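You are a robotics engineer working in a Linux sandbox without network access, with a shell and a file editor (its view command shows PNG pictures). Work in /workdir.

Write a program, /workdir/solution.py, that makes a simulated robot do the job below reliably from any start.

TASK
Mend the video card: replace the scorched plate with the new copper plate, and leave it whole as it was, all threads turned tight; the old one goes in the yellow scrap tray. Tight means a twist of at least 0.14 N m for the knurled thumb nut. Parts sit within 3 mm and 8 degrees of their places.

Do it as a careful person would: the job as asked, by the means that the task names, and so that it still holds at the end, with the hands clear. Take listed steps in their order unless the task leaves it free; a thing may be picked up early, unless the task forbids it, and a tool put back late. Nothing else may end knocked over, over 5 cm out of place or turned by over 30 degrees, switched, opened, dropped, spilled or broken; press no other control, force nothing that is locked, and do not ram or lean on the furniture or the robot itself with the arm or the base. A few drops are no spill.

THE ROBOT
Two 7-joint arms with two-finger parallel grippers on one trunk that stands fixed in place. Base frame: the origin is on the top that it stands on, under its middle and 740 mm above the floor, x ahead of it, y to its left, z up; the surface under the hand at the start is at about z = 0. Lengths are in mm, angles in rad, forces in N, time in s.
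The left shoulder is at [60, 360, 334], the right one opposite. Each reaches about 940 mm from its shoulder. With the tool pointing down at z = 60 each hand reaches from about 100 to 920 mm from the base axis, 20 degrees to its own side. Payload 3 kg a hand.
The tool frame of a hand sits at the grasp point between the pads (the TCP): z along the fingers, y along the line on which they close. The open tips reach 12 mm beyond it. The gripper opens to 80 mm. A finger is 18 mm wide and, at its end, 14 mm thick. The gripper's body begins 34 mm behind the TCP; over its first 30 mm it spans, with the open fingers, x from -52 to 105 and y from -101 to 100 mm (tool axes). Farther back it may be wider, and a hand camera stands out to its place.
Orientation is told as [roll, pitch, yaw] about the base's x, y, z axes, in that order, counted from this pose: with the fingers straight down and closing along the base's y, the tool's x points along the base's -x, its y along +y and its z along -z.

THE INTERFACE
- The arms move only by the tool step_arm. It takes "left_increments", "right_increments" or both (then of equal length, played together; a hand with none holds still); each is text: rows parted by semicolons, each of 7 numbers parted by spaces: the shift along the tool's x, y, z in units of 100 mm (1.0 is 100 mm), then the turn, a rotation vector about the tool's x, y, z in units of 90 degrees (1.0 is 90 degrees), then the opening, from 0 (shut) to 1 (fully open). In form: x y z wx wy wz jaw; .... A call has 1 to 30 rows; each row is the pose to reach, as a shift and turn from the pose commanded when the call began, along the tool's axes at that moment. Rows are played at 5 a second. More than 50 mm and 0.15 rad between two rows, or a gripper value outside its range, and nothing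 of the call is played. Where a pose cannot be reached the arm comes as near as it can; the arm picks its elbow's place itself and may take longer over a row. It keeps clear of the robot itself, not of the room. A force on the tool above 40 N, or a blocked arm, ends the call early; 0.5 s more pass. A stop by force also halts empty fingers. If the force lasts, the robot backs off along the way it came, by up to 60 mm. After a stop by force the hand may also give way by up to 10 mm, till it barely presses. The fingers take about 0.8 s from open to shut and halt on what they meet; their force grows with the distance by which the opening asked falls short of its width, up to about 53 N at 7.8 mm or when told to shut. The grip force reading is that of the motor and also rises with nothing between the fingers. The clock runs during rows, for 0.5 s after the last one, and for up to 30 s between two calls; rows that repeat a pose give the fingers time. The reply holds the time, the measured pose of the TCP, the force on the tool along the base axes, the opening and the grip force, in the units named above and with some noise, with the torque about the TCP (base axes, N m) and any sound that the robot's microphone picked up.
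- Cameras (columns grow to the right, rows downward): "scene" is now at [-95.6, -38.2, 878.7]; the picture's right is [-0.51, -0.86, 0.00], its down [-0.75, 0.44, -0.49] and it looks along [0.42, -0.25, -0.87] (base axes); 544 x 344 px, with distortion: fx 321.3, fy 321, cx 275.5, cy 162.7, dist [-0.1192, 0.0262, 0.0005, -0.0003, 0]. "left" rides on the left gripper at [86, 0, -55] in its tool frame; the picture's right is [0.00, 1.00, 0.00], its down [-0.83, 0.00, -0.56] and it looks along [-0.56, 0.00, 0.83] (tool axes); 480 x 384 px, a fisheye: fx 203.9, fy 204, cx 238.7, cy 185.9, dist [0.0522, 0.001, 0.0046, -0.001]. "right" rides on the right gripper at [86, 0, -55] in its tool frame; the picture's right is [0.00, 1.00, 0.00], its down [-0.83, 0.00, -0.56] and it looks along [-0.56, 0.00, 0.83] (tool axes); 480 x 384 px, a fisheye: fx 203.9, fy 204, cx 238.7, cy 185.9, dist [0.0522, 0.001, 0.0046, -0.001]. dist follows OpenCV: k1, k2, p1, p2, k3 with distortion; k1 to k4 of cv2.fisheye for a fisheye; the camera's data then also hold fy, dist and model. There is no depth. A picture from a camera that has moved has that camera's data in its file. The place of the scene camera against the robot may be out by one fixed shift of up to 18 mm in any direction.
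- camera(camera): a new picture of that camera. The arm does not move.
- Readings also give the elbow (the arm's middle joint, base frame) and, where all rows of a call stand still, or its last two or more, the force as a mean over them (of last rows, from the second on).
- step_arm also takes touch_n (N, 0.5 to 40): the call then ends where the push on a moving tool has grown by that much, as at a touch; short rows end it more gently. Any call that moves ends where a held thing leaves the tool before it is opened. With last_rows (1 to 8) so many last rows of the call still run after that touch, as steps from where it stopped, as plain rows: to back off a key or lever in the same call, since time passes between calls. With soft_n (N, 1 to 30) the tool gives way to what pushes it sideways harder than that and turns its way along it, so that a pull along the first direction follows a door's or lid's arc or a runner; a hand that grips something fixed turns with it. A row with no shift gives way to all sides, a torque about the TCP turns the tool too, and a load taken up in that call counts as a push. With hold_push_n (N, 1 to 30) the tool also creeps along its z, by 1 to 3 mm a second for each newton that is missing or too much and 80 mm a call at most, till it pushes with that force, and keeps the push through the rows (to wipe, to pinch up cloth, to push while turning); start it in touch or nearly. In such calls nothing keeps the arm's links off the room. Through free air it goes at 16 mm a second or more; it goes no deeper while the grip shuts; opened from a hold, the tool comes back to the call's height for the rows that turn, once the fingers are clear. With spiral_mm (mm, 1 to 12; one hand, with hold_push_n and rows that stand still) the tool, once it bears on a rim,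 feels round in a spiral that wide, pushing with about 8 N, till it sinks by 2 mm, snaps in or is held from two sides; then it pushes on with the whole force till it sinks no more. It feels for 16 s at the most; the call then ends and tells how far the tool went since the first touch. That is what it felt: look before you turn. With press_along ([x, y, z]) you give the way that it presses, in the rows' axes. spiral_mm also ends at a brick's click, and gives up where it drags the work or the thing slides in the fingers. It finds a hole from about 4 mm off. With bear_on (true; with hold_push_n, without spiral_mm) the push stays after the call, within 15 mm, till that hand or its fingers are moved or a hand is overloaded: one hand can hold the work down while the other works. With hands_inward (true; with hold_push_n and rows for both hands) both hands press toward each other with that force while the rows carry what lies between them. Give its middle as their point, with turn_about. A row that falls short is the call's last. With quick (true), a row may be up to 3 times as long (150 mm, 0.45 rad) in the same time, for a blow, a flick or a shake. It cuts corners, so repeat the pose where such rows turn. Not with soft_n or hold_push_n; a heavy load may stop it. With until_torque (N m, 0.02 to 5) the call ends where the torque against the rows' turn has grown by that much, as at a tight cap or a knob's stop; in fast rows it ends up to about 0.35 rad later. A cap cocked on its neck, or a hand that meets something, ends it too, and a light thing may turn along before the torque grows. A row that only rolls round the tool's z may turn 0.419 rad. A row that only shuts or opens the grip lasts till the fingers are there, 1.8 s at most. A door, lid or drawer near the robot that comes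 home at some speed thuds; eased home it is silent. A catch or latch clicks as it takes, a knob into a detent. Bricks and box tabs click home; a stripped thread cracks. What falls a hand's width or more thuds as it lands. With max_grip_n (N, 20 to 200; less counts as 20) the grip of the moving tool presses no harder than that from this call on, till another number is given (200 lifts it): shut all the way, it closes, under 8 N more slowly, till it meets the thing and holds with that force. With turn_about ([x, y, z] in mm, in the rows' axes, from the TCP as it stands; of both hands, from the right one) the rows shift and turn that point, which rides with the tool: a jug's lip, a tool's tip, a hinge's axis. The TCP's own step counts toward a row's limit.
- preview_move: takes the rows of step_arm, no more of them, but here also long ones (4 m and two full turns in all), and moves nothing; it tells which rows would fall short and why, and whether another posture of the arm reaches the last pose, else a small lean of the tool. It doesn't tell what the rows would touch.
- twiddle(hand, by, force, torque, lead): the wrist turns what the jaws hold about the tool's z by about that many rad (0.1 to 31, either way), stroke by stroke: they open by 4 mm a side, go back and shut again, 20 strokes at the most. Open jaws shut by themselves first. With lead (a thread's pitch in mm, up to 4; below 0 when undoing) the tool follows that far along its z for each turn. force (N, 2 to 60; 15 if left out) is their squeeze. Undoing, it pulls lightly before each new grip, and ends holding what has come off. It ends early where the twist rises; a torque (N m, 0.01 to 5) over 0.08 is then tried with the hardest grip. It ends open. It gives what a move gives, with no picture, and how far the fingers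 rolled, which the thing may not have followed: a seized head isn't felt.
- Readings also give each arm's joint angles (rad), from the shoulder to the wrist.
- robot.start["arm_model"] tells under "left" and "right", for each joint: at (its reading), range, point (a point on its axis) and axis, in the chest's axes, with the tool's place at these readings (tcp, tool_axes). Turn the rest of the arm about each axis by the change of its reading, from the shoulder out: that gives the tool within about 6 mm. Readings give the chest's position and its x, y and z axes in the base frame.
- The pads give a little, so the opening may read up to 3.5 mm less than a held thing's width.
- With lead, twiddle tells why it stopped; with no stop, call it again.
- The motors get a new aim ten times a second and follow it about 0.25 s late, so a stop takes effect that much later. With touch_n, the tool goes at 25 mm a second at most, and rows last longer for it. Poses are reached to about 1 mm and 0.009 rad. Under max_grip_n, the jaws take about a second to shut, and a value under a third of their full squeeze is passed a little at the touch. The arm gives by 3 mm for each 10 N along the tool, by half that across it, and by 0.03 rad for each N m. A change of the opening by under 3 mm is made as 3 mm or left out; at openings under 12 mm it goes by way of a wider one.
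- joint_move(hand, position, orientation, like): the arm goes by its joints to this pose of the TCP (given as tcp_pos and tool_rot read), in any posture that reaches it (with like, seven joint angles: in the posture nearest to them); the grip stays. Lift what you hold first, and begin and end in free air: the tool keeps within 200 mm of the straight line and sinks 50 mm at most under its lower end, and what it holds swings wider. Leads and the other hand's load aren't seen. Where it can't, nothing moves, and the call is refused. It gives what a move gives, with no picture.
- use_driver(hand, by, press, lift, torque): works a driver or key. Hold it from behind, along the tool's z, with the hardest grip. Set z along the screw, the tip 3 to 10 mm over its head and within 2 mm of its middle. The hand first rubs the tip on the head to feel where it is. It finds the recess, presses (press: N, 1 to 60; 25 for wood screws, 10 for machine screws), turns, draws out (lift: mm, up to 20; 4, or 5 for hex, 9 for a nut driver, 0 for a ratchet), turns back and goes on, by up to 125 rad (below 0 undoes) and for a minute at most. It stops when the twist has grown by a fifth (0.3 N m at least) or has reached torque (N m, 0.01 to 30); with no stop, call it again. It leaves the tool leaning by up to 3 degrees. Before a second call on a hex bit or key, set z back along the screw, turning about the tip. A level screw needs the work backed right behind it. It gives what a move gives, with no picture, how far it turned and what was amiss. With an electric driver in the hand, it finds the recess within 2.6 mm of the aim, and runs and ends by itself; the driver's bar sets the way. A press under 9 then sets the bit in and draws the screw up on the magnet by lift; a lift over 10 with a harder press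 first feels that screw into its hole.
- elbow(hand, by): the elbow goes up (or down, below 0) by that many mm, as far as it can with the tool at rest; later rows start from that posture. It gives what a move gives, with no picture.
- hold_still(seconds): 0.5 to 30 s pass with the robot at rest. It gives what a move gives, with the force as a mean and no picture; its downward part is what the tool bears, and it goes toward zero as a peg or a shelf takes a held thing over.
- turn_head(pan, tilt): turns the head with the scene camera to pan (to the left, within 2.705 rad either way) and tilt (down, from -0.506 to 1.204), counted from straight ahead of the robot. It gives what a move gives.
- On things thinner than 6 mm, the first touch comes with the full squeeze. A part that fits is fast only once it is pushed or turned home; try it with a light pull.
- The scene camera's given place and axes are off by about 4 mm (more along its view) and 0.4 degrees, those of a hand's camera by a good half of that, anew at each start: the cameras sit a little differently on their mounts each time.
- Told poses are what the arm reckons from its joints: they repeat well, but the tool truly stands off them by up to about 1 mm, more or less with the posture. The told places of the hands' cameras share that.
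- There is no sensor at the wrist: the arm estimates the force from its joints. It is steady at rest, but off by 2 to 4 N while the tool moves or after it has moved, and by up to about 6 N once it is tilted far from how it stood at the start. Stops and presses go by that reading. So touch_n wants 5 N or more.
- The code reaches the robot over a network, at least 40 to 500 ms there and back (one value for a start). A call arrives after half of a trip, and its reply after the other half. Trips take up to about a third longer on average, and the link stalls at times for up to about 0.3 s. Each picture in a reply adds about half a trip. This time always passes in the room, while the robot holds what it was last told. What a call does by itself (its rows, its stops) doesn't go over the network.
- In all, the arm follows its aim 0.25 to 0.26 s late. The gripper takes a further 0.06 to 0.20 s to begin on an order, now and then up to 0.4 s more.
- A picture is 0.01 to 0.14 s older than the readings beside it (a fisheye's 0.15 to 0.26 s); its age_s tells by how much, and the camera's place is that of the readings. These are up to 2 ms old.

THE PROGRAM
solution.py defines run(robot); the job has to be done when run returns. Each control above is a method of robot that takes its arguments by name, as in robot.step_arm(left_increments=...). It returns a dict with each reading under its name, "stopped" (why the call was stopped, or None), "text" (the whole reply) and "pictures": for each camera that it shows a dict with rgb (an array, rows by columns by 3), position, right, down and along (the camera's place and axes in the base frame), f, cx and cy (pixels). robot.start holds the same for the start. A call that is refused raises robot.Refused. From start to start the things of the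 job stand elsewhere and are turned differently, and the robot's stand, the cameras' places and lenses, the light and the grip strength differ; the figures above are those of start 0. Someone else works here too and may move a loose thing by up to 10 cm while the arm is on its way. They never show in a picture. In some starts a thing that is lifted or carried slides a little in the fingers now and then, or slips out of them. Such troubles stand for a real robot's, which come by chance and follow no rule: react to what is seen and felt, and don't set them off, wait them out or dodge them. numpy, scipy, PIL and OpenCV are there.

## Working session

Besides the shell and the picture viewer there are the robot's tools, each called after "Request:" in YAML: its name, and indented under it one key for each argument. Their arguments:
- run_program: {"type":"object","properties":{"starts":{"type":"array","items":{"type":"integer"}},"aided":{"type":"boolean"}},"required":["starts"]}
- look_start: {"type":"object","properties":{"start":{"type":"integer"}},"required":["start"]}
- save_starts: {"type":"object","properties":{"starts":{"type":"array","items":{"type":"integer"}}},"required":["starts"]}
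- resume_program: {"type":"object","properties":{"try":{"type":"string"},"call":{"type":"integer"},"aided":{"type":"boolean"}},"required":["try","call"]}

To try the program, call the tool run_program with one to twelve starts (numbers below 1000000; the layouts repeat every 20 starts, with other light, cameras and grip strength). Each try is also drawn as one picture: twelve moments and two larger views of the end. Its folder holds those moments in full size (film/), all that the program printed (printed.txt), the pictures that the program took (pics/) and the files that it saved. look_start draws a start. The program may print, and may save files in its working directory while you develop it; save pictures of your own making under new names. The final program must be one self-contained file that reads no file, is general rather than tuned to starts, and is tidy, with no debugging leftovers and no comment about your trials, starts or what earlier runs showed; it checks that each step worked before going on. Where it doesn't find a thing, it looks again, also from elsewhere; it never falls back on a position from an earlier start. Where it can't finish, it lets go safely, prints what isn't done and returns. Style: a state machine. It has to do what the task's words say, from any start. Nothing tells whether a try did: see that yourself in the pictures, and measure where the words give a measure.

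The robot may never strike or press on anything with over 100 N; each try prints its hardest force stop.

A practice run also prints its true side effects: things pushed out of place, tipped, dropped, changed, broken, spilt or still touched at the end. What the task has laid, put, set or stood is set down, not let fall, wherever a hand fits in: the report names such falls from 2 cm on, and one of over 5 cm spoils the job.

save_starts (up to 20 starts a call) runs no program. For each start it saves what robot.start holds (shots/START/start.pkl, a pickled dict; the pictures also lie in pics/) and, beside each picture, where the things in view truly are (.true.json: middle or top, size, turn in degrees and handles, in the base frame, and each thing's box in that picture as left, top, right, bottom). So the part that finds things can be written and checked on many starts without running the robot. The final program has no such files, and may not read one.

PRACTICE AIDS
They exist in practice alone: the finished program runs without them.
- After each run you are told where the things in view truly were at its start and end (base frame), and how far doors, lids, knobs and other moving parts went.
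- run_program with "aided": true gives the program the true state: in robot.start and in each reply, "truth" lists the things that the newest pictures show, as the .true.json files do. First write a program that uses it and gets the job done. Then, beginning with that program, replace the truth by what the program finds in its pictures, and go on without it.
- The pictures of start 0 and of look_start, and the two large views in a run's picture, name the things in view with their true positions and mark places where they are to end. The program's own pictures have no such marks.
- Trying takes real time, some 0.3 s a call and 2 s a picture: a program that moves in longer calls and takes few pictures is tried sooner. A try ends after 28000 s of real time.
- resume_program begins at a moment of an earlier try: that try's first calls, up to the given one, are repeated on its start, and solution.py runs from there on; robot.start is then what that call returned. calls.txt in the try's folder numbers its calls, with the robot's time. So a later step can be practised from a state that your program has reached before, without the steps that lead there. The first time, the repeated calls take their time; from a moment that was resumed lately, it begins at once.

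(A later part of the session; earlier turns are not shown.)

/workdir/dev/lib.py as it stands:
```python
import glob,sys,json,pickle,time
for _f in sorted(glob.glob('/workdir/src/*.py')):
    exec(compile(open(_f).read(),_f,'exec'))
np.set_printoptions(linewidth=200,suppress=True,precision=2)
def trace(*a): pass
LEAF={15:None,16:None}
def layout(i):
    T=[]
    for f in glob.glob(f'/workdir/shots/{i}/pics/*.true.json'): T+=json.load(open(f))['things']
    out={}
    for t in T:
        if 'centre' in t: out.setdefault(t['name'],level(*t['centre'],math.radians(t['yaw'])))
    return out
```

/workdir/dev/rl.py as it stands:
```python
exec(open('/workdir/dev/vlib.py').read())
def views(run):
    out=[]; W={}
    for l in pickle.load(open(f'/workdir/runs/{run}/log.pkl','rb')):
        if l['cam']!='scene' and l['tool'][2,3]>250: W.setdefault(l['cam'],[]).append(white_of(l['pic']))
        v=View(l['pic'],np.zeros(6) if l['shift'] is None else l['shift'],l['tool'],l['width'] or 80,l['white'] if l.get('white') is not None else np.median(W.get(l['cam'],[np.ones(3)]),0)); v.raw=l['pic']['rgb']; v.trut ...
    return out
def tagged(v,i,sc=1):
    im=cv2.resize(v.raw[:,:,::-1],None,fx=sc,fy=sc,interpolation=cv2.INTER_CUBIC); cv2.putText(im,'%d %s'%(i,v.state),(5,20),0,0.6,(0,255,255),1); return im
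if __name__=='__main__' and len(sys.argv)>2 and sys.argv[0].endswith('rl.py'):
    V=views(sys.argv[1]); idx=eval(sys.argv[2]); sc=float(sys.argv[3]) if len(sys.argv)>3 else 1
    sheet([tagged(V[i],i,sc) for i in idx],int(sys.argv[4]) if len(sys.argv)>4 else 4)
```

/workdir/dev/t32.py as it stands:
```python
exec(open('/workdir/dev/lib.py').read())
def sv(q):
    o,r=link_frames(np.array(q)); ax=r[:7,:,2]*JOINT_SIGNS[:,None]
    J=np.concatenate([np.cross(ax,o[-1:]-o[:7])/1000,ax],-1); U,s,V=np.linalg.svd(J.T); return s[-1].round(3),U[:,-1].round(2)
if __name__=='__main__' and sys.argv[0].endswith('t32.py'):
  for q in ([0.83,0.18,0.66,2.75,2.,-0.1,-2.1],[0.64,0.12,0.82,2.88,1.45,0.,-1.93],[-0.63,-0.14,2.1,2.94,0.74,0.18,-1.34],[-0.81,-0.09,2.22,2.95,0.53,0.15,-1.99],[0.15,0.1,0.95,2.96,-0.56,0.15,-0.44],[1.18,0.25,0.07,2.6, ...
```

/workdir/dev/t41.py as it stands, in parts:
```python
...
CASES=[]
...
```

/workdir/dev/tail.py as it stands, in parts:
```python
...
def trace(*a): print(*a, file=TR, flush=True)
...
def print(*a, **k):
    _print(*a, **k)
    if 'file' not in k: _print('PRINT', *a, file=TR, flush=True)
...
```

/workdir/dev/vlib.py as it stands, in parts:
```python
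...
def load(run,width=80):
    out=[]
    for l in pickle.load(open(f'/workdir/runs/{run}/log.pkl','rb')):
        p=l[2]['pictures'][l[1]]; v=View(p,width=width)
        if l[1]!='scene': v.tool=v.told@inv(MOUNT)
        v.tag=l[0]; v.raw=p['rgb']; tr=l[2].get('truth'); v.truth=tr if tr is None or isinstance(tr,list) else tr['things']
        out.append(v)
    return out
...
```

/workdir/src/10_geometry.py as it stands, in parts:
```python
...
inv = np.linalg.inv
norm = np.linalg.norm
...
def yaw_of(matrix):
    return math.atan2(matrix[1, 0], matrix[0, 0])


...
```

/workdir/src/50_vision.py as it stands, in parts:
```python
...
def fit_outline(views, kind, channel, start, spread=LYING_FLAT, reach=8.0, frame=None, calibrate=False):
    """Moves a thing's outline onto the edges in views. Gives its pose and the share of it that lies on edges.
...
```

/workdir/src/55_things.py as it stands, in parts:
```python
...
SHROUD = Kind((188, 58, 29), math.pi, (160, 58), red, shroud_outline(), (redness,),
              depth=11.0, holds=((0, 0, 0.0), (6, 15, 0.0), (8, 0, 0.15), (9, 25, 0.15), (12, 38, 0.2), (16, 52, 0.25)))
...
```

```bash
cd /workdir; cat > dev/t42.py <<'EOF'
exec(open('/workdir/dev/t41.py').read())
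LENS_SPREAD=(3,3,3,.001,.001,.001)
for name,V,truth in CASES:
    p,q,sh=fit_outline(V,SHROUD,redness,truth,calibrate=True)
    out=[]
    for v in V:
        a,qq,_=fit_outline([v],SHROUD,redness,p); e=inv(p)@a; out.append('(%.1f %.1f %.1f q%.2f)'%(e[0,3],e[1,3],math.degrees(yaw_of(e)),qq))
    print(name,'q%.2f'%q,*out)
EOF
OMP_NUM_THREADS=1 python3 dev/t42.py; sed -n 9,52p runs/026_start20/trace.txt | cut -c1-200
```

```text
022_start0 q0.98 (-0.2 0.0 0.2 q1.00) (0.1 -0.1 -0.0 q0.98) (-0.2 -0.2 0.1 q0.99) (-0.1 -0.4 -0.1 q1.00) (0.2 0.1 0.0 q0.96) (-0.0 0.0 -0.0 q0.98) (0.2 0.1 0.0 q0.99) (-0.3 0.0 -0.1 q1.00)
022_start5 q0.99 (0.5 0.0 0.1 q0.99) (0.4 -0.2 -0.1 q1.00) (-0.1 0.1 0.1 q1.00) (0.2 -0.3 -0.0 q0.98) (-0.0 0.0 -0.1 q0.96) (-0.2 0.0 0.0 q0.99) (0.0 0.0 -0.0 q1.00) (-0.1 0.0 0.1 q1.00)
023_start0 q0.99 (0.1 -0.1 0.2 q1.00) (0.0 -0.1 0.0 q0.98) (-0.2 -0.2 0.0 q0.97) (0.0 -0.4 -0.1 q1.00) (0.0 0.2 0.1 q0.97) (0.0 0.0 -0.0 q0.98) (0.2 -0.0 0.1 q0.99) (-0.2 0.1 -0.1 q1.00)
023_start5 q0.98 (0.3 -0.0 0.1 q1.00) (0.3 -0.1 -0.1 q1.00) (-0.4 -0.1 -0.0 q1.00) (0.2 -0.1 -0.1 q0.98) (-0.1 -0.0 -0.0 q0.99) (-0.0 0.1 0.0 q0.96) (-0.1 -0.0 0.0 q0.98) (-0.0 0.1 0.0 q0.95)
025_start13 q0.98 (-0.0 0.1 0.1 q0.99) (-0.1 0.0 0.0 q1.00) (-0.3 0.1 0.1 q0.97) (0.1 0.0 -0.1 q1.00) (-0.1 -0.1 -0.0 q0.97) (-0.3 0.3 -0.1 q0.97) (0.2 -0.2 -0.1 q0.99) (0.1 0.0 0.0 q0.95)
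025_start19 q0.99 (0.0 0.0 0.0 q1.00) (-0.0 0.7 -0.0 q1.00) (0.2 0.2 -0.1 q1.00) (-0.0 -0.3 0.2 q1.00) (0.2 -0.0 -0.0 q0.98) (0.3 -0.0 -0.1 q0.98) (-0.4 -0.1 -0.0 q1.00) (-0.2 -0.0 0.0 q0.98)
025_start5 q0.98 (0.1 -0.1 0.1 q1.00) (0.3 -0.0 -0.1 q1.00) (-0.0 -0.1 -0.1 q1.00) (0.2 -0.0 -0.0 q0.99) (0.2 0.0 -0.0 q0.99) (0.1 0.0 -0.0 q0.96) (-0.2 -0.1 0.0 q0.98) (-0.5 0.1 0.1 q0.97)
025_start6 q0.95 (0.3 0.4 0.1 q1.00) (0.2 -0.3 -0.2 q0.98) (-0.2 -0.0 -0.1 q0.99) (0.4 -0.0 -0.2 q1.00) (0.6 -0.0 -0.0 q0.99) (-0.1 0.2 -0.0 q0.97) (-0.6 0.2 -0.1 q0.94) (-0.1 -0.0 0.0 q1.00)
026_start20 q0.82 (0.3 -1.0 0.4 q0.97) (-0.0 -2.4 0.1 q1.00) (0.7 -1.4 0.2 q0.98) (0.3 0.1 -0.1 q0.96) (-0.8 0.1 0.0 q0.97) (0.0 -0.3 0.2 q0.98) (-0.0 0.2 0.3 q0.99)
026_start23 q0.96 (-0.2 0.7 0.3 q0.99) (-0.5 -0.1 -0.1 q0.98) (0.0 -0.2 0.1 q1.00) (0.2 0.0 0.0 q0.94) (-0.1 -0.0 0.0 q0.97) (0.5 -0.2 -0.0 q0.98) (0.1 0.2 0.0 q0.95)
026_start24 q0.98 (0.1 -0.1 0.0 q0.94) (0.1 -0.5 -0.0 q1.00) (0.1 -0.3 -0.0 q1.00) (0.4 -0.3 -0.0 q1.00) (0.1 0.1 -0.0 q0.99) (-0.1 0.1 -0.1 q0.98) (-0.1 0.1 0.0 q0.97) (-0.1 0.0 0.1 q0.97)
026_start28 q0.98 (-0.5 0.3 0.1 q1.00) (-0.5 0.3 0.1 q1.00) (-1.3 -0.0 0.1 q0.98) (-0.7 0.6 0.0 q0.97) (0.4 -0.2 -0.1 q0.97) (0.3 0.2 -0.0 q0.96) (0.3 -0.2 -0.1 q1.00) (0.0 -0.0 0.1 q0.98)
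026_start29 q0.99 (0.0 -0.0 0.1 q0.98) (-0.5 -0.3 -0.0 q0.98) (-0.1 -0.6 0.0 q0.98) (0.0 -0.5 -0.0 q1.00) (0.1 0.1 -0.0 q1.00) (0.0 0.1 -0.0 q0.99) (0.2 0.0 0.1 q0.95) (-0.1 0.1 0.0 q0.98)
026_start31 q0.98 (-0.2 0.2 0.2 q1.00) (0.2 -0.2 -0.0 q0.99) (0.1 -0.1 0.1 q1.00) (0.3 0.2 -0.0 q1.00) (-0.3 0.1 -0.1 q0.99) (-0.0 -0.1 -0.0 q0.97) (0.0 -0.1 0.1 q0.94) (-0.1 0.0 -0.0 q0.94)
026_start33 q0.96 (-0.0 0.3 0.3 q0.99) (0.4 -0.2 -0.1 q1.00) (-0.1 0.1 -0.0 q0.99) (-0.3 0.3 -0.0 q1.00) (0.1 0.2 -0.1 q0.96) (-0.2 -0.4 -0.1 q0.97) (0.2 -0.0 0.2 q0.92) (0.1 0.0 -0.0 q0.93)
026_start36 q0.99 (-0.3 0.2 0.1 q0.98) (-0.2 0.1 0.1 q1.00) (0.5 0.2 0.1 q0.99) (0.5 0.5 0.0 q0.98) (-0.3 -0.1 0.0 q0.97) (0.0 -0.1 -0.0 q0.99) (0.1 0.0 0.0 q1.00) (0.0 -0.1 -0.1 q0.98)
026_start37 q0.99 (0.0 -0.1 0.1 q1.00) (0.3 -0.7 -0.1 q0.97) (-0.1 0.0 -0.0 q1.00) (-0.3 -0.3 0.1 q0.99) (-0.0 0.0 0.0 q0.98) (0.1 0.3 0.1 q0.96) (0.2 -0.0 -0.1 q1.00) (-0.1 0.0 0.0 q0.99)
026_start38 q0.98 (-0.0 0.5 0.1 q0.97) (0.4 0.2 -0.1 q1.00) (0.3 0.5 -0.2 q1.00) (-0.3 0.1 0.0 q1.00) (0.2 0.1 0.1 q0.95) (0.0 -0.1 0.0 q0.99) (0.2 -0.1 -0.1 q0.97) (-0.3 -0.1 0.0 q0.97)
026_start39 q0.96 (-0.6 0.1 0.2 q0.97) (-0.2 0.3 -0.2 q1.00) (0.2 0.0 -0.1 q1.00) (-0.3 0.2 0.3 q0.98) (0.2 -0.3 -0.2 q0.92) (0.4 0.1 -0.1 q0.97) (0.0 -0.1 -0.0 q0.99) (-0.2 0.0 -0.1 q0.96)
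026_start47 q0.97 (-0.1 -0.0 -0.1 q1.00) (0.0 0.0 -0.0 q1.00) (-1.3 -0.4 0.1 q0.98) (-0.6 -0.0 -0.0 q0.98) (0.4 0.1 0.1 q0.98) (0.8 -0.1 0.0 q0.96) (-0.0 0.0 -0.1 q0.96) (-0.1 -0.0 0.0 q0.98)
   #8 t15 l joint_move  [214.4, 756.6, 447.0] [-0.305, 0.279, 0.359] F [-0.9, 0.1, 0.1] Mz -0.13 w 80.1 [-1.22 -0.15  0.02  1.9   0.01  1.8  -0.8 ] dev 0.02 
  plans 3 0.0s [-0.35 -1.45  0.55  2.94  0.54  1.62 -1.25] slack 11.0
   #9 t16 r joint_move  [391.1, -383.2, 379.1] [0.035, -0.03, 0.375] F [0.1, -1.9, -0.1] Mz -0.3 w 80.1 [-0.33 -0.74  0.2   2.61  0.18  1.26 -0.62] dev 0.00 
   #10 t18 r joint_move  [312.3, -315.5, 367.7] [0.021, -0.023, 0.721] F [0.7, -0.2, -0.1] Mz -0.21 w 80.1 [-0.33 -1.1   0.37  2.77  0.36  1.44 -0.92] dev 0.01 
   #11 t20 r joint_move  [251.7, -287.9, 324.9] [-0.002, 0.002, 1.0] F [-0.9, 0.1, 0.9] Mz -0.14 w 80.1 [-0.36 -1.46  0.55  2.94  0.55  1.63 -1.25] dev 0.01 
   #13 t22 r rows3  [251.8, -287.9, 324.9] [0.0, 0.002, 1.0] F [-1.0, 0.2, 0.9] Mz -0.13 w 80.1 [-0.36 -1.46  0.55  2.94  0.55  1.63 -1.25]  
   #14 picture 1 
   #15 t24 r joint_move  [307.4, -276.9, 368.6] [-0.192, -0.148, 0.993] F [-2.1, -0.5, -0.2] Mz -0.28 w 80.1 [-0.43 -1.43  0.57  2.87  0.65  1.44 -1.26] dev 0.01 
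   #16 t27 r joint_move  [251.5, -287.5, 324.1] [0.0, -0.002, 2.351] F [1.2, 1.2, -0.2] Mz -0.08 w 80.1 [-0.38 -1.47  0.56  2.94  0.56  1.64 -2.62] dev 0.02 
   #17 t28 r rows3  [251.6, -287.4, 324.2] [0.0, -0.002, 2.349] F [1.0, 0.9, 0.1] Mz -0.08 w 80.1 [-0.38 -1.47  0.56  2.94  0.56  1.64 -2.62]  
   #18 picture 2 
   #19 t31 r joint_move  [278.5, -284.8, 369.0] [-0.135, 0.04, 2.218] F [-0.4, 0.0, -0.3] Mz -0.21 w 80.1 [-0.38 -1.42  0.47  2.87  0.55  1.55 -2.48] dev 0.05 
   #20 t34 r joint_move  [263.1, -284.2, 360.0] [-0.002, -0.101, 0.979] F [-0.4, -0.7, -0.4] Mz -0.09 w 80.1 [-0.37 -1.41  0.45  2.88  0.54  1.62 -1.23] dev 0.04 
   #21 t36 r joint_move  [247.3, -283.1, 353.3] [0.106, 0.044, -0.263] F [0.4, -0.9, 0.4] Mz -0.36 w 80.1 [-0.3  -1.39  0.39  2.89  0.49  1.66  0.07] dev 0.03 
   #22 t38 r joint_move  [251.6, -287.1, 324.2] [-0.005, 0.002, -0.347] F [-0.3, 0.3, 0.8] Mz -0.18 w 80.1 [-0.37 -1.46  0.57  2.94  0.56  1.64  0.08] dev 0.01 
   #23 t39 r rows3  [251.7, -287.3, 324.7] [-0.003, 0.0, -0.347] F [-0.2, 0.2, 0.5] Mz -0.22 w 80.1 [-0.37 -1.46  0.56  2.94  0.56  1.64  0.08]  
   #24 picture 3 
  calibrated [ 243.05 -281.1    52.     -0.      0.     89.94] [ 1.08 -1.41 -0.53 -3.34 -0.15 -0.49]
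  fit TRAY 3 [ 359.96 -568.08   24.      0.      0.     -0.06] q0.76 moved [-5.09 -1.65 -0.    0.    0.   -0.06]
  fit TRAY 3 [ 351.04 -510.51   24.     -0.     -0.     20.57] q0.14 moved [  6.   -16.95   0.    -0.    -0.    -1.77]
  fit NEW_PLATE 3 [ 191.68 -496.54   19.      0.      0.     23.29] q0.86 moved [ 1.02 -2.7  -0.    0.    0.    0.94]
  leaflet [ 572.8  -265.2    -0.     -0.     -0.   -100.37]
  ease right -2.1 0.3s
  ease left -18.7 0.2s
  plans 6 0.0s [-0.96  0.21  1.71  2.79  2.63 -0.43 -1.57] slack 20.6
   #25 t43 r joint_move  [353.8, -249.1, 281.9] [0.211, -0.119, -0.157] F [-0.8, 0.2, 1.1] Mz -0.26 w 80.1 [-0.55 -1.18  0.83  2.9   1.02  1.28 -0.28] dev 0.06 
   #26 t45 r joint_move  [418.0, -241.0, 226.8] [0.339, -0.285, -0.15] F [-1.0, 0.9, 0.0] Mz -0.13 w 80.1 [-0.62 -0.81  1.03  2.88  1.4   0.83 -0.58] dev 0.02 
   #27 t47 r joint_move  [425.1, -255.5, 164.3] [0.339, -0.375, -0.262] F [-0.3, -0.1, 0.4] Mz -0.06 w 80.1 [-0.7  -0.43  1.23  2.85  1.79  0.37 -0.92] dev 0.03 
   #28 t48 r joint_move  [360.4, -263.5, 114.4] [0.197, -0.297, -0.349] F [1.0, -0.5, 0.3] Mz 0.02 w 80.1 [-0.83 -0.13  1.47  2.82  2.22 -0.02 -1.25] dev 0.01 
   #29 t50 r joint_move  [243.5, -241.2, 119.8] [0.0, -0.002, -0.348] F [0.3, -0.4, 0.0] Mz -0.2 w 80.1 [-0.95  0.24  1.72  2.8   2.57 -0.44 -1.49] dev 0.08 
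   #31 t52 r rows3  [243.3, -241.1, 119.8] [0.002, 0.0, -0.348] F [0.5, -0.3, -0.3] Mz -0.18 w 80.1 [-0.95  0.24  1.72  2.8   2.57 -0.44 -1.49]  
   #32 picture 4 
   #33 t56 r joint_move  [243.2, -241.4, 119.7] [0.0, 0.0, 1.004] F [0.2, 0.0, 0.5] Mz -0.36 w 80.1 [-0.94  0.3   1.74  2.82  2.44 -0.47 -2.69] dev 0.15 
   #34 t57 r rows3  [243.3, -241.3, 119.7] [0.0, 0.0, 1.0] F [0.1, -0.1, 0.6] Mz -0.36 w 80.1 [-0.94  0.3   1.74  2.82  2.44 -0.47 -2.69]  
   #35 picture 5 
   #36 t59 r joint_move  [244.3, -224.9, 119.6] [-0.021, -0.044, 0.991] F [0.1, -1.5, -0.7] Mz -0.36 w 80.1 [-0.93  0.28  1.8   2.83  2.4  -0.43 -2.57] dev 0.01 
   #37 t62 r joint_move  [243.8, -233.3, 119.2] [0.019, -0.019, -0.351] F [0.2, 0.2, -0.9] Mz -0.29 w 80.1 [-0.94  0.27  1.77  2.82  2.45 -0.44 -1.31] dev 0.04 
   #38 t65 r joint_move  [243.5, -241.4, 119.3] [0.0, 0.002, -1.7] F [0.1, 0.7, 0.0] Mz -0.17 w 80.1 [-0.95  0.25  1.72  2.8   2.54 -0.45 -0.11] dev 0.03 
   #39 t66 r rows3  [243.6, -241.4, 119.3] [0.002, 0.002, -1.7] F [0.5, 0.9, 0.0] Mz -0.14 w 80.1 [-0.95  0.25  1.72  2.8   2.54 -0.45 -0.11]  
   #40 picture 6 
   #41 t70 r joint_move  [243.0, -241.2, 119.4] [0.0, 0.0, -3.049] F [-0.6, -0.9, 0.1] Mz -0.28 w 80.1 [-0.95  0.24  1.72  2.8   2.56 -0.44  1.22] dev 0.01 
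   #42 t72 r rows3  [243.0, -241.2, 119.3] [0.0, 0.0, -3.047] F [-0.6, -0.7, 0.2] Mz -0.29 w 80.1 [-0.95  0.24  1.72  2.8   2.56 -0.44  1.21]  
   #43 picture 7 
  calibrated [ 243.85 -280.44   52.      0.      0.    -92.14] [  3.85   0.62  -2.96  -1.4  -20.18  27.69]
```

```bash
cd /workdir; grep -l "PREV" runs/*/trace.txt; grep -h "^PREV" runs/*/trace.txt | grep "th-" | grep "end" | grep z27 | cut -c1-150 | head -40; python3 - <<'EOF'
import pickle,numpy as np
np.set_printoptions(precision=3,suppress=True,linewidth=200)
s=pickle.load(open('/workdir/shots/0/start.pkl','rb'))
for h in ('left','right'):
    m=s['arm_model'][h]
    print(h, m.keys() if isinstance(m,dict) else type(m))
    print(m)
EOF
```

```text
runs/017_start0/trace.txt
runs/017_start15/trace.txt
runs/017_start16/trace.txt
runs/017_start18/trace.txt
runs/024_start9/trace.txt
PREV right th-20 end+ z27 (r=220-5k) first bad 4 the arm would meet the robot's body | model 5 hand 5
PREV right th-20 end- z27 (r=220-5k) first bad 4 the arm would meet the robot's body | model 5 hand 5
PREV right th-45 end+ z27 (r=220-5k) first bad 3 the arm would meet the robot's body | model 1 hand 1
PREV right th-45 end- z27 (r=220-5k) first bad 4 the arm would meet the robot's body | model 1 hand 1
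PREV right th-65 end+ z27 (r=220-5k) first bad 3 the arm would meet the robot's body | model 0 hand 0
PREV right th-65 end- z27 (r=220-5k) first bad 4 the arm would meet the robot's body | model 0 hand 0
PREV right th-80 end+ z27 (r=220-5k) first bad 4 the arm would meet the robot's body | model 0 hand 1
PREV right th-80 end- z27 (r=220-5k) first bad 4 the arm would meet the robot's body | model 0 hand 1
PREV right th-95 end+ z27 (r=220-5k) first bad -2 the arm would meet the robot's body | model 0 hand 0
PREV right th-95 end- z27 (r=220-5k) first bad 5 the arm would meet the robot's body | model 0 hand 0
PREV right th-110 end+ z27 (r=220-5k) first bad -2 the arm would meet the robot's body | model 0 hand 0
PREV right th-110 end- z27 (r=220-5k) first bad -1 the arm would meet the robot's body | model 0 hand 0
left dict_keys(['at', 'range', 'point', 'axis', 'slides', 'tcp', 'tool_axes'])
{'at': [0.66567, 0.2042, 0.05707, 1.91306, -0.01326, 1.02521, 0.72885], 'range': [[-2.86234, 2.86234], [-1.72788, 1.72788], [-2.86234, 2.86234], [0.10472, 3.03687], [-2.86234, 2.86234], [-0.57596, 3.12414], [-3.64774, 2.07694]], 'point': [[60.0, 360.0, 0.0], [60.0, 360.0, 0.0], [110.4, 320.4, 309.5], [170.9, 266.9, 292.8], [448.5, 20.7, 163.8], [448.5, 20.7, 163.8], [514.1, -37.8, 56.8]], 'axis': [[0.0, 0.0, -1.0], [0.6176, 0.7865, 0.0], [-0.1595, 0.1252, -0.9792], [0.6605, 0.7507, -0.0116], [-0.6376, 0.569, 0.5194], [0.6657, 0.7462, -0.0002], [0.0006, -0.0002, 1.0]], 'slides': [False, False, False, False, False, False, False], 'tcp': [514.0, -37.8, -43.2], 'tool_axes': [[-1.0, -0.0005, 0.0006], [-0.0005, 1.0, 0.0002], [-0.0006, 0.0002, -1.0]]}
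right dict_keys(['at', 'range', 'point', 'axis', 'slides', 'tcp', 'tool_axes'])
{'at': [-0.4749, -0.51941, 0.00349, 2.53876, 0.00175, 1.12312, -0.47298], 'range': [[-2.86234, 2.86234], [-1.72788, 1.72788], [-2.86234, 2.86234], [0.10472, 3.03687], [-2.86234, 2.86234], [-0.57596, 3.12414], [-3.64774, 2.07694]], 'point': [[60.0, -360.0, 0.0], [60.0, -360.0, 0.0], [-79.5, -288.3, 274.4], [-15.7, -320.8, 315.3], [324.3, -494.4, 223.1], [324.3, -494.4, 223.1], [402.6, -534.5, 116.1]], 'axis': [[0.0, 0.0, 1.0], [0.4572, 0.8894, 0.0], [-0.4415, 0.227, 0.8681], [0.4545, 0.8908, -0.0017], [0.8023, -0.4102, -0.4336], [0.4552, 0.8904, -0.0002], [-0.0008, 0.0002, -1.0]], 'slides': [False, False, False, False, False, False, False], 'tcp': [402.5, -534.4, 16.1], 'tool_axes': [[-1.0, -0.0004, 0.0008], [-0.0004, 1.0, 0.0002], [-0.0008, 0.0002, -1.0]]}
```

```bash
cd /workdir; grep -n "^==\|slide\|PRINT\|insert\|plans\|ease" runs/026_start36/trace.txt | cut -c1-160 | head -24; grep -n "stopped in\|stopped (" runs/026_start3[369]/trace.txt runs/026_start2[38]/trace.txt | grep -v "as much as\|sank" | cut -c18-330 | head -40
```

```text
1:== SURVEY None right t0
10:  plans 3 0.0s [ 1.08 -1.14  0.32  2.92  0.29  1.35  1.15] slack 16.1
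31:  ease right -1.9 0.3s
32:  ease left -2.4 0.3s
33:  plans 3 0.0s [ 0.13  0.19  1.44  2.71  2.69 -0.44  1.07] slack 18.9
51:== UNDO_NUT first nut right t54
52:  plans 16 1.1s [-0.02  0.28  1.46  2.68  2.28 -0.33 -2.49] slack 13.3
60:PRINT Trouble at "undo the thumb nuts": the fingers could not turn the first nut.
61:== RECOVER first nut right t64
64:  plans 3 0.0s [ 0.35 -0.74  1.12  2.92  0.94  0.86 -0.33] slack 15.1
98:== UNDO_NUT first nut right t90
99:  plans 13 0.8s [ 0.22 -0.42  1.29  2.93  0.92  0.51 -1.45] slack 8.8
108:PRINT Trouble at "undo the thumb nuts": the fingers could not turn the first nut.
109:== RECOVER first nut right t107
112:  plans 3 0.0s [-1.    0.71  2.05  2.92 -0.9   0.83 -0.01] slack 12.3
148:== UNDO_NUT first nut right t135
149:  plans 13 0.8s [-0.98  0.32  2.03  2.96 -0.74  0.43 -0.33] slack 9.0
159:PRINT Trouble at "undo the thumb nuts": the fingers could not turn the first nut.
160:== RECOVER first nut right t154
163:  plans 5 0.0s [-0.97  0.47  2.13  2.84 -0.66  0.68 -0.69] slack 31.9
195:== UNDO_NUT first nut right t176
196:  plans 18 1.2s [-1.01  0.3   2.07  2.96 -0.7   0.42 -0.09] slack 9.0
206:PRINT Trouble at "undo the thumb nuts": the fingers could not turn the first nut.
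207:== RECOVER first nut right t197
trace.txt:160:   #138 t331 r rows6 {'max_grip_n': 200} [245.6, -293.8, 69.8] [-0.004, 0.002, 2.747] F [-1.4, 0.7, 4.3] Mz 0.06 w 18.6 [ 2.66 -0.18 -2.03  2.9   2.33 -0.22  1.81]  stops so far: 1, the hardest at 40 N | stopped in row 1 (right hand): the force on the tool passed its limit at 40 N (the readings are
trace.txt:244:   #192 t463 r rows6 {'max_grip_n': 200} [245.0, -293.9, 70.5] [-0.004, 0.004, 2.749] F [-0.2, -0.7, 1.9] Mz 0.07 w 22.6 [ 2.66 -0.17 -2.04  2.9   2.36 -0.22  1.78]  stops so far: 2, the hardest at 40 N | stopped in row 1 (right hand): the force on the tool passed its limit at 40 N (the readings ar
trace.txt:59:   #47 t64 r rows14 {'max_grip_n': 200} [156.7, -64.1, 69.8] [0.002, -0.201, 1.932] F [-10.4, -14.3, 38.5] Mz 0.21 w 20.1 [ 0.64  0.12  0.82  2.88  1.45  0.   -1.93]  stops so far: 1, the hardest at 48 N | stopped in row 6 (right hand): the force on the tool passed its limit at 48 N (the readings ar
trace.txt:62:   #48 t67 r rows3  [156.7, -64.1, 69.9] [0.007, -0.206, 1.941] F [0.0, 1.6, 1.0] Mz -0.04 w 29.9 [ 0.64  0.12  0.82  2.88  1.45  0.02 -1.95]  stops so far: 2, the hardest at 49 N | stopped in row 1 (right hand): the force on the tool passed its limit at 49 N (the readings are from after the stop); 
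trace.txt:107:   #73 t107 r rows6 {'max_grip_n': 200} [156.3, -62.5, 68.1] [0.0, -0.002, 2.88] F [0.9, -3.5, 7.2] Mz 0.04 w 19.7 [-0.81 -0.09  2.22  2.95  0.53  0.15 -1.99]  stops so far: 3, the hardest at 57 N | stopped in row 5 (right hand): the force on the tool passed its limit at 57 N (the readings are from
trace.txt:110:   #74 t110 r rows3  [156.3, -62.6, 68.3] [0.005, -0.007, 2.888] F [0.2, 1.8, -0.1] Mz 0.11 w 37.6 [-0.81 -0.09  2.21  2.95  0.52  0.16 -2.  ]  stops so far: 4, the hardest at 57 N | stopped in row 1 (right hand): the force on the tool passed its limit at 53 N (the readings are from after the stop)
trace.txt:158:   #102 t154 r rows6 {'max_grip_n': 200} [156.3, -63.0, 68.2] [0.0, 0.0, 2.443] F [5.9, 11.7, -21.1] Mz 0.12 w 19.6 [ 0.07  0.12  1.    2.94 -0.62  0.17 -0.75]  stops so far: 5, the hardest at 62 N | stopped in row 4 (right hand): the force on the tool passed its limit at 62 N (the readings are fro
trace.txt:205:   #127 t197 r rows6 {'max_grip_n': 200} [156.2, -62.9, 68.2] [-0.002, -0.002, 2.18] F [0.4, 1.2, 10.1] Mz -0.04 w 18.5 [ 0.09  0.11  0.99  2.95 -0.62  0.16 -0.49]  stops so far: 6, the hardest at 62 N | stopped in row 4 (right hand): the force on the tool passed its limit at 62 N (the readings are
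trace.txt:208:   #128 t198 r rows3  [156.1, -63.0, 68.1] [0.0, 0.0, 2.18] F [0.1, 2.0, 0.7] Mz -0.07 w 28.6 [ 0.08  0.11  0.99  2.94 -0.62  0.16 -0.49]  stops so far: 7, the hardest at 62 N | stopped in row 1 (right hand): the force on the tool passed its limit at 58 N (the readings are from after the stop); the
trace.txt:252:   #152 t238 r rows6 {'max_grip_n': 200} [156.2, -62.8, 68.2] [0.003, 0.002, 2.265] F [6.4, 15.7, -25.7] Mz -0.03 w 19.6 [ 0.1   0.11  0.99  2.95 -0.57  0.17 -0.61]  stops so far: 8, the hardest at 69 N | stopped in row 4 (right hand): the force on the tool passed its limit at 69 N (the readings ar
trace.txt:109:   #90 t170 r rows12 {'max_grip_n': 200} [194.8, 56.6, 68.5] [0.0, 0.004, -0.525] F [1.2, -0.8, -0.1] Mz 0.19 w 19.2 [ 1.17  0.26  0.07  2.59 -0.05  0.29  1.82]  stops so far: 1, the hardest at 40 N | stopped in row 1 (right hand): the force on the tool passed its limit at 40 N (the readings are fr
trace.txt:457:   #355 t646 r rows8 {'touch_n': 5.0} [193.5, -115.9, 82.4] [0.0, -0.007, 2.094] F [-0.1, -0.5, -0.5] Mz 0.14 w 18.5 [-0.08 -0.3   1.48  3.    1.09  0.34 -1.76]  stops so far: 2, the hardest at 40 N | stopped in row 4 (right hand): the force on the tool passed its limit at 40 N (the readings are fr
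trace.txt:458:   #356 t650 r rows3 {'hold_push_n': 5.0, 'spiral_mm': 3} [194.3, -114.3, 74.1] [0.0, -0.009, 2.094] F [2.4, -0.1, -4.2] Mz 0.07 w 18.5 [-0.24 -0.22  1.62  2.99  1.05  0.26 -1.74]  the right tool went since the first touch: [0.8, 1.8, -8.4] | stops so far: 3, the hardest at 46 N | stopped in row 3 
trace.txt:309:   #264 t557 r rows9 {'touch_n': 14} [388.6, -96.8, 49.1] [-0.004, 0.0, -0.536] F [-0.2, -0.6, -0.6] Mz 0.2 w 0.0 [ 1.89  0.65 -1.02  2.52  1.19  0.58  0.39]  stopped in row 8 (right hand): the held thing left the tool; the commanded pose is now the measured one
trace.txt:763:   #637 t1202 r rows6 {'max_grip_n': 32.0} [239.8, -360.4, 68.7] [0.011, 0.0, 2.368] F [1.3, 0.1, -1.8] Mz -0.01 w 19.1 [-0.3   0.12  0.44  2.86  2.82 -0.19  1.23]  stops so far: 1, the hardest at 45 N | stopped in row 6 (right hand): the force on the tool passed its limit at 45 N (the readings are
trace.txt:494:   #410 t826 l rows12 {'max_grip_n': np.float64(38.0)} [192.8, -13.4, 69.0] [-0.002, 0.0, 2.346] F [-1.3, 0.6, 6.1] Mz 0.18 w 19.9 [-0.18  0.65  1.19  2.61 -1.22  0.65 -1.87]  stops so far: 1, the hardest at 40 N | stopped in row 10 (left hand): the force on the tool passed its limit at 40 N (the r
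```

```bash
cd /workdir; cat > dev/t43.py <<'EOF'
exec(open('/workdir/dev/t32.py').read())
import re,collections
rows=[]
for f in sorted(glob.glob('/workdir/runs/026_start*/trace.txt')):
    st=''
    for l in open(f):
        if l.startswith('=='): st=l.split()[1]
        m=re.search(r"rows(\d+) \{'max_grip_n.*? F (\[.*?\]) Mz (\S+) w (\S+) \[(.*?)\]",l)
        if m and int(m.group(1))>3:
            q=np.array(m.group(5).split(),float); F=np.array(eval(m.group(2)))
            rows.append((f.split('/')[-2][9:],st,sv(q)[0],norm(F),'passed its limit' in l,q))
G=collections.defaultdict(list)
for r in rows: G[(r[0],r[1],tuple((r[5][:4]/0.3).round()))].append(r)
for k,v in sorted(G.items(),key=lambda kv:np.mean([r[2] for r in kv[1]])):
    if len(v)>2 or any(r[4] for r in v): print(k[0],k[1],len(v),'sv %.3f'%np.mean([r[2] for r in v]),'F med %.1f max %.1f'%(np.median([r[3] for r in v]),max(r[3] for r in v)),'stops',sum(r[4] for r in v),v[-1][5])
print(sv([-0.08,-0.3,1.48,3.,1.09,0.34,-1.76]))
EOF
OMP_NUM_THREADS=1 python3 dev/t43.py; sed -n 449,462p runs/026_start39/trace.txt | cut -c1-420
```

```text
36 UNDO_NUT 1 sv 0.018 F med 8.1 max 8.1 stops 1 [-0.81 -0.09  2.22  2.95  0.53  0.15 -1.99]
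36 UNDO_NUT 3 sv 0.019 F med 24.8 max 30.8 stops 3 [ 0.1   0.11  0.99  2.95 -0.57  0.17 -0.61]
33 UNDO_NUT 2 sv 0.029 F med 3.3 max 4.6 stops 2 [ 2.66 -0.17 -2.04  2.9   2.36 -0.22  1.78]
36 UNDO_NUT 1 sv 0.033 F med 42.4 max 42.4 stops 1 [ 0.64  0.12  0.82  2.88  1.45  0.   -1.93]
23 TIGHTEN_NUT 14 sv 0.034 F med 11.5 max 15.7 stops 0 [-0.49  0.13  0.64  2.87  2.72 -0.19  1.08]
33 UNDO_NUT 12 sv 0.035 F med 9.0 max 17.0 stops 0 [ 2.36 -0.28 -1.68  3.    1.94 -0.3   0.68]
33 UNDO_NUT 3 sv 0.038 F med 10.4 max 15.0 stops 0 [ 1.65 -0.29 -1.86  2.92  2.02 -0.31  0.48]
23 TIGHTEN_NUT 15 sv 0.038 F med 12.1 max 21.3 stops 0 [-0.44  0.13  0.56  2.85  2.77 -0.19  1.28]
31 UNDO_NUT 9 sv 0.039 F med 5.3 max 11.3 stops 0 [-1.55  0.31  1.33  2.91  2.05 -0.35  0.46]
37 UNDO_NUT 17 sv 0.040 F med 3.8 max 13.6 stops 0 [-1.51  0.29  1.3   2.9   2.08 -0.33  0.41]
23 TIGHTEN_NUT 1 sv 0.040 F med 2.2 max 2.2 stops 1 [-0.3   0.12  0.44  2.86  2.82 -0.19  1.23]
33 UNDO_NUT 14 sv 0.041 F med 7.9 max 17.8 stops 0 [ 1.58 -0.31 -1.79  2.91  2.03 -0.34  0.47]
31 UNDO_NUT 8 sv 0.042 F med 7.2 max 9.9 stops 0 [-1.59  0.31  1.37  2.92  2.02 -0.34  0.46]
38 UNDO_NUT 9 sv 0.045 F med 5.3 max 9.0 stops 0 [-0.49  0.33  1.34  2.9   2.02 -0.36 -0.29]
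38 UNDO_NUT 3 sv 0.047 F med 5.0 max 7.9 stops 0 [-0.5   0.33  1.35  2.91  2.01 -0.36 -0.28]
47 TIGHTEN_NUT 3 sv 0.058 F med 7.5 max 8.2 stops 0 [ 0.    0.43  1.25  2.83  1.95 -0.44 -2.34]
28 TIGHTEN_NUT 4 sv 0.058 F med 8.4 max 13.2 stops 0 [ 0.02  0.41  1.22  2.82  1.98 -0.43 -2.37]
47 TIGHTEN_NUT 11 sv 0.064 F med 4.8 max 8.7 stops 0 [-0.02  0.45  1.26  2.83  1.94 -0.45 -2.05]
28 TIGHTEN_NUT 4 sv 0.064 F med 5.7 max 8.2 stops 0 [-0.06  0.48  1.3   2.85  1.86 -0.49 -2.52]
47 TIGHTEN_NUT 4 sv 0.065 F med 4.9 max 7.9 stops 0 [-0.07  0.5   1.31  2.85  1.85 -0.51 -2.51]
28 TIGHTEN_NUT 9 sv 0.065 F med 6.6 max 11.1 stops 0 [-0.06  0.5   1.3   2.84  1.86 -0.51 -2.52]
20 UNDO_NUT 12 sv 0.066 F med 9.3 max 13.6 stops 0 [-0.73  0.36  1.04  2.83  2.26 -0.49  0.56]
20 UNDO_NUT 12 sv 0.066 F med 9.1 max 11.8 stops 0 [-0.75  0.38  1.07  2.83  2.25 -0.5   0.57]
20 UNDO_NUT 10 sv 0.068 F med 10.6 max 16.2 stops 0 [-0.34  0.51  1.32  2.82  1.89 -0.52 -3.05]
23 UNDO_NUT 4 sv 0.068 F med 11.1 max 12.2 stops 0 [-0.75  0.38  1.04  2.82  2.26 -0.49  0.62]
23 UNDO_NUT 10 sv 0.068 F med 7.7 max 8.9 stops 0 [-0.35  0.52  1.33  2.83  1.88 -0.52 -3.08]
23 UNDO_NUT 20 sv 0.068 F med 10.0 max 15.2 stops 0 [-0.79  0.38  1.08  2.83  2.27 -0.49  0.61]
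38 UNDO_NUT 25 sv 0.073 F med 6.1 max 12.9 stops 0 [ 2.08 -0.41 -2.05  2.81  2.23 -0.53  0.65]
29 TIGHTEN_NUT 15 sv 0.074 F med 4.8 max 11.6 stops 0 [ 0.05  0.5   1.22  2.76  1.94 -0.5  -1.28]
37 UNDO_NUT 12 sv 0.077 F med 7.1 max 16.5 stops 0 [-0.43  0.41  1.06  2.77  2.29 -0.52  0.67]
37 UNDO_NUT 12 sv 0.077 F med 8.0 max 13.4 stops 0 [-0.41  0.41  1.04  2.77  2.28 -0.52  0.67]
31 UNDO_NUT 10 sv 0.077 F med 5.6 max 6.8 stops 0 [-0.43  0.42  1.06  2.77  2.28 -0.53  0.67]
31 UNDO_NUT 14 sv 0.078 F med 5.8 max 11.9 stops 0 [-0.4   0.41  1.03  2.77  2.29 -0.53  0.66]
29 TIGHTEN_NUT 17 sv 0.083 F med 4.0 max 11.3 stops 0 [-0.51  0.47  1.13  2.69  2.04 -0.48 -1.64]
39 UNDO_NUT 10 sv 0.086 F med 5.9 max 9.3 stops 0 [ 0.05  0.56  1.24  2.72  1.93 -0.57 -1.93]
47 UNDO_NUT 9 sv 0.087 F med 3.8 max 11.8 stops 0 [ 0.74  0.22  0.33  2.66  2.88 -0.28  1.72]
28 UNDO_NUT 11 sv 0.088 F med 9.9 max 13.4 stops 0 [ 0.74  0.22  0.33  2.66  2.88 -0.28  1.85]
23 TIGHTEN_NUT 10 sv 0.091 F med 4.1 max 8.1 stops 0 [ 0.5   0.24  0.31  2.64  2.88 -0.28  1.84]
29 UNDO_NUT 10 sv 0.102 F med 5.3 max 7.3 stops 0 [ 0.77  0.26  0.33  2.59  2.88 -0.31  1.22]
24 UNDO_NUT 10 sv 0.103 F med 3.3 max 4.8 stops 0 [ 0.77  0.26  0.34  2.6   2.88 -0.31  1.22]
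39 UNDO_NUT 10 sv 0.106 F med 4.2 max 6.3 stops 0 [ 0.21  0.45  0.91  2.53 -0.86  0.47 -2.98]
28 UNDO_NUT 8 sv 0.108 F med 7.9 max 10.7 stops 0 [ 0.76  0.22  0.31  2.66  2.88 -0.29  1.86]
39 TIGHTEN_NUT 11 sv 0.113 F med 7.4 max 9.4 stops 0 [ 0.87  0.29  0.28  2.55  2.88 -0.32  1.78]
29 UNDO_NUT 5 sv 0.113 F med 2.5 max 4.4 stops 0 [ 0.13  0.28  0.32  2.55  2.88 -0.33  1.88]
24 UNDO_NUT 5 sv 0.115 F med 4.3 max 5.8 stops 0 [ 0.15  0.28  0.3   2.55  2.88 -0.33  1.89]
24 UNDO_NUT 5 sv 0.115 F med 4.9 max 5.7 stops 0 [ 0.16  0.28  0.3   2.55  2.88 -0.34  1.89]
29 UNDO_NUT 5 sv 0.116 F med 4.3 max 4.6 stops 0 [ 0.16  0.29  0.3   2.55  2.88 -0.33  1.88]
47 UNDO_NUT 11 sv 0.117 F med 2.9 max 5.1 stops 0 [ 0.76  0.23  0.31  2.66  2.88 -0.27  1.72]
28 TIGHTEN_NUT 4 sv 0.123 F med 10.9 max 13.0 stops 1 [-0.18  0.65  1.19  2.61 -1.22  0.65 -1.87]
47 TIGHTEN_NUT 12 sv 0.139 F med 5.8 max 7.8 stops 0 [-0.25  0.81  1.25  2.59 -1.33  0.78 -2.59]
28 TIGHTEN_NUT 22 sv 0.141 F med 8.0 max 16.4 stops 0 [-0.31  0.96  1.3   2.59 -1.42  0.93 -1.92]
39 TIGHTEN_NUT 10 sv 0.151 F med 4.0 max 5.5 stops 0 [ 0.76  0.3   0.41  2.56  2.78 -0.33  1.64]
39 UNDO_NUT 1 sv 0.199 F med 1.4 max 1.4 stops 1 [ 1.17  0.26  0.07  2.59 -0.05  0.29  1.82]
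(np.float64(0.042), array([ 0.25,  0.27, -0.93, -0.  , -0.03, -0.  ]))
  fit NUT 1 [ 193.25 -116.16   99.51    0.05    0.06  150.04] q0.78 moved [ 0.43  0.48 -0.59  0.    0.01 -0.  ]
  slide 0.61 [   0.23    0.     -7.7   -46.46 -173.39    0.21]
   #349 t640 r rows3 {'touch_n': 7} [193.9, -115.8, 86.1] [0.0, -0.009, 2.095] F [0.5, -1.3, 0.4] Mz 0.27 w 18.7 [-0.03 -0.33  1.44  3.    1.09  0.37 -1.76]  stops so far: 1, the hardest at 40 N
   #350 t641 r rows3  [194.6, -116.2, 85.8] [0.0, -0.009, 2.095] F [0.2, -0.4, 0.3] Mz 0.3 w 18.7 [-0.04 -0.32  1.44  3.    1.09  0.37 -1.76]  stops so far: 1, the hardest at 40 N
   #351 t642 r rows3  [194.4, -114.9, 86.2] [0.0, -0.009, 2.095] F [-0.8, -1.4, -0.2] Mz 0.12 w 18.7 [-0.04 -0.34  1.45  3.    1.1   0.38 -1.77]  stops so far: 1, the hardest at 40 N
   #352 t643 r rows3  [193.8, -115.8, 85.3] [0.0, -0.009, 2.086] F [-0.3, -0.1, -0.2] Mz 0.1 w 18.5 [-0.05 -0.33  1.45  3.    1.1   0.38 -1.76]  stops so far: 1, the hardest at 40 N
   #353 t644 r rows3  [194.7, -116.3, 85.9] [0.0, -0.007, 2.094] F [0.7, -0.3, -0.2] Mz 0.0 w 18.5 [-0.04 -0.33  1.45  3.    1.1   0.38 -1.77]  stops so far: 1, the hardest at 40 N
   #354 t645 r rows3  [193.6, -115.9, 85.7] [0.0, -0.007, 2.094] F [0.6, -1.0, -0.7] Mz 0.01 w 18.5 [-0.04 -0.33  1.45  3.    1.1   0.37 -1.76]  stops so far: 1, the hardest at 40 N
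   #355 t646 r rows8 {'touch_n': 5.0} [193.5, -115.9, 82.4] [0.0, -0.007, 2.094] F [-0.1, -0.5, -0.5] Mz 0.14 w 18.5 [-0.08 -0.3   1.48  3.    1.09  0.34 -1.76]  stops so far: 2, the hardest at 40 N | stopped in row 4 (right hand): the force on the tool passed its limit at 40 N (the readings are from after the stop); the commanded pose is now the measured one
   #356 t650 r rows3 {'hold_push_n': 5.0, 'spiral_mm': 3} [194.3, -114.3, 74.1] [0.0, -0.009, 2.094] F [2.4, -0.1, -4.2] Mz 0.07 w 18.5 [-0.24 -0.22  1.62  2.99  1.05  0.26 -1.74]  the right tool went since the first touch: [0.8, 1.8, -8.4] | stops so far: 3, the hardest at 46 N | stopped in row 3 (right hand): the force on the tool passed its limit at 46 N (the readings are from after the stop); the commanded pose i
  insert True over 0.80 [ 0.71 -1.4   0.8  -0.   -0.    0.07]
   #357 t652 r rows3  [194.2, -114.2, 74.1] [0.0, -0.007, 2.094] F [0.4, -0.9, -0.6] Mz 0.01 w 38.4 [-0.24 -0.22  1.62  2.99  1.05  0.26 -1.74]  stops so far: 3, the hardest at 46 N
   #358 t654 r rows6  [193.9, -114.3, 115.4] [0.0, -0.007, 2.094] F [0.6, -0.4, -0.5] Mz -0.08 w 38.4 [ 0.18 -0.52  1.22  3.02  1.05  0.57 -1.71]  stops so far: 3, the hardest at 46 N
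   #359 picture 50 nut [195.0, 56.0, 64.0] y86.0 t0; nut [195.0, -116.0, 68.0] y8.0 t0
```

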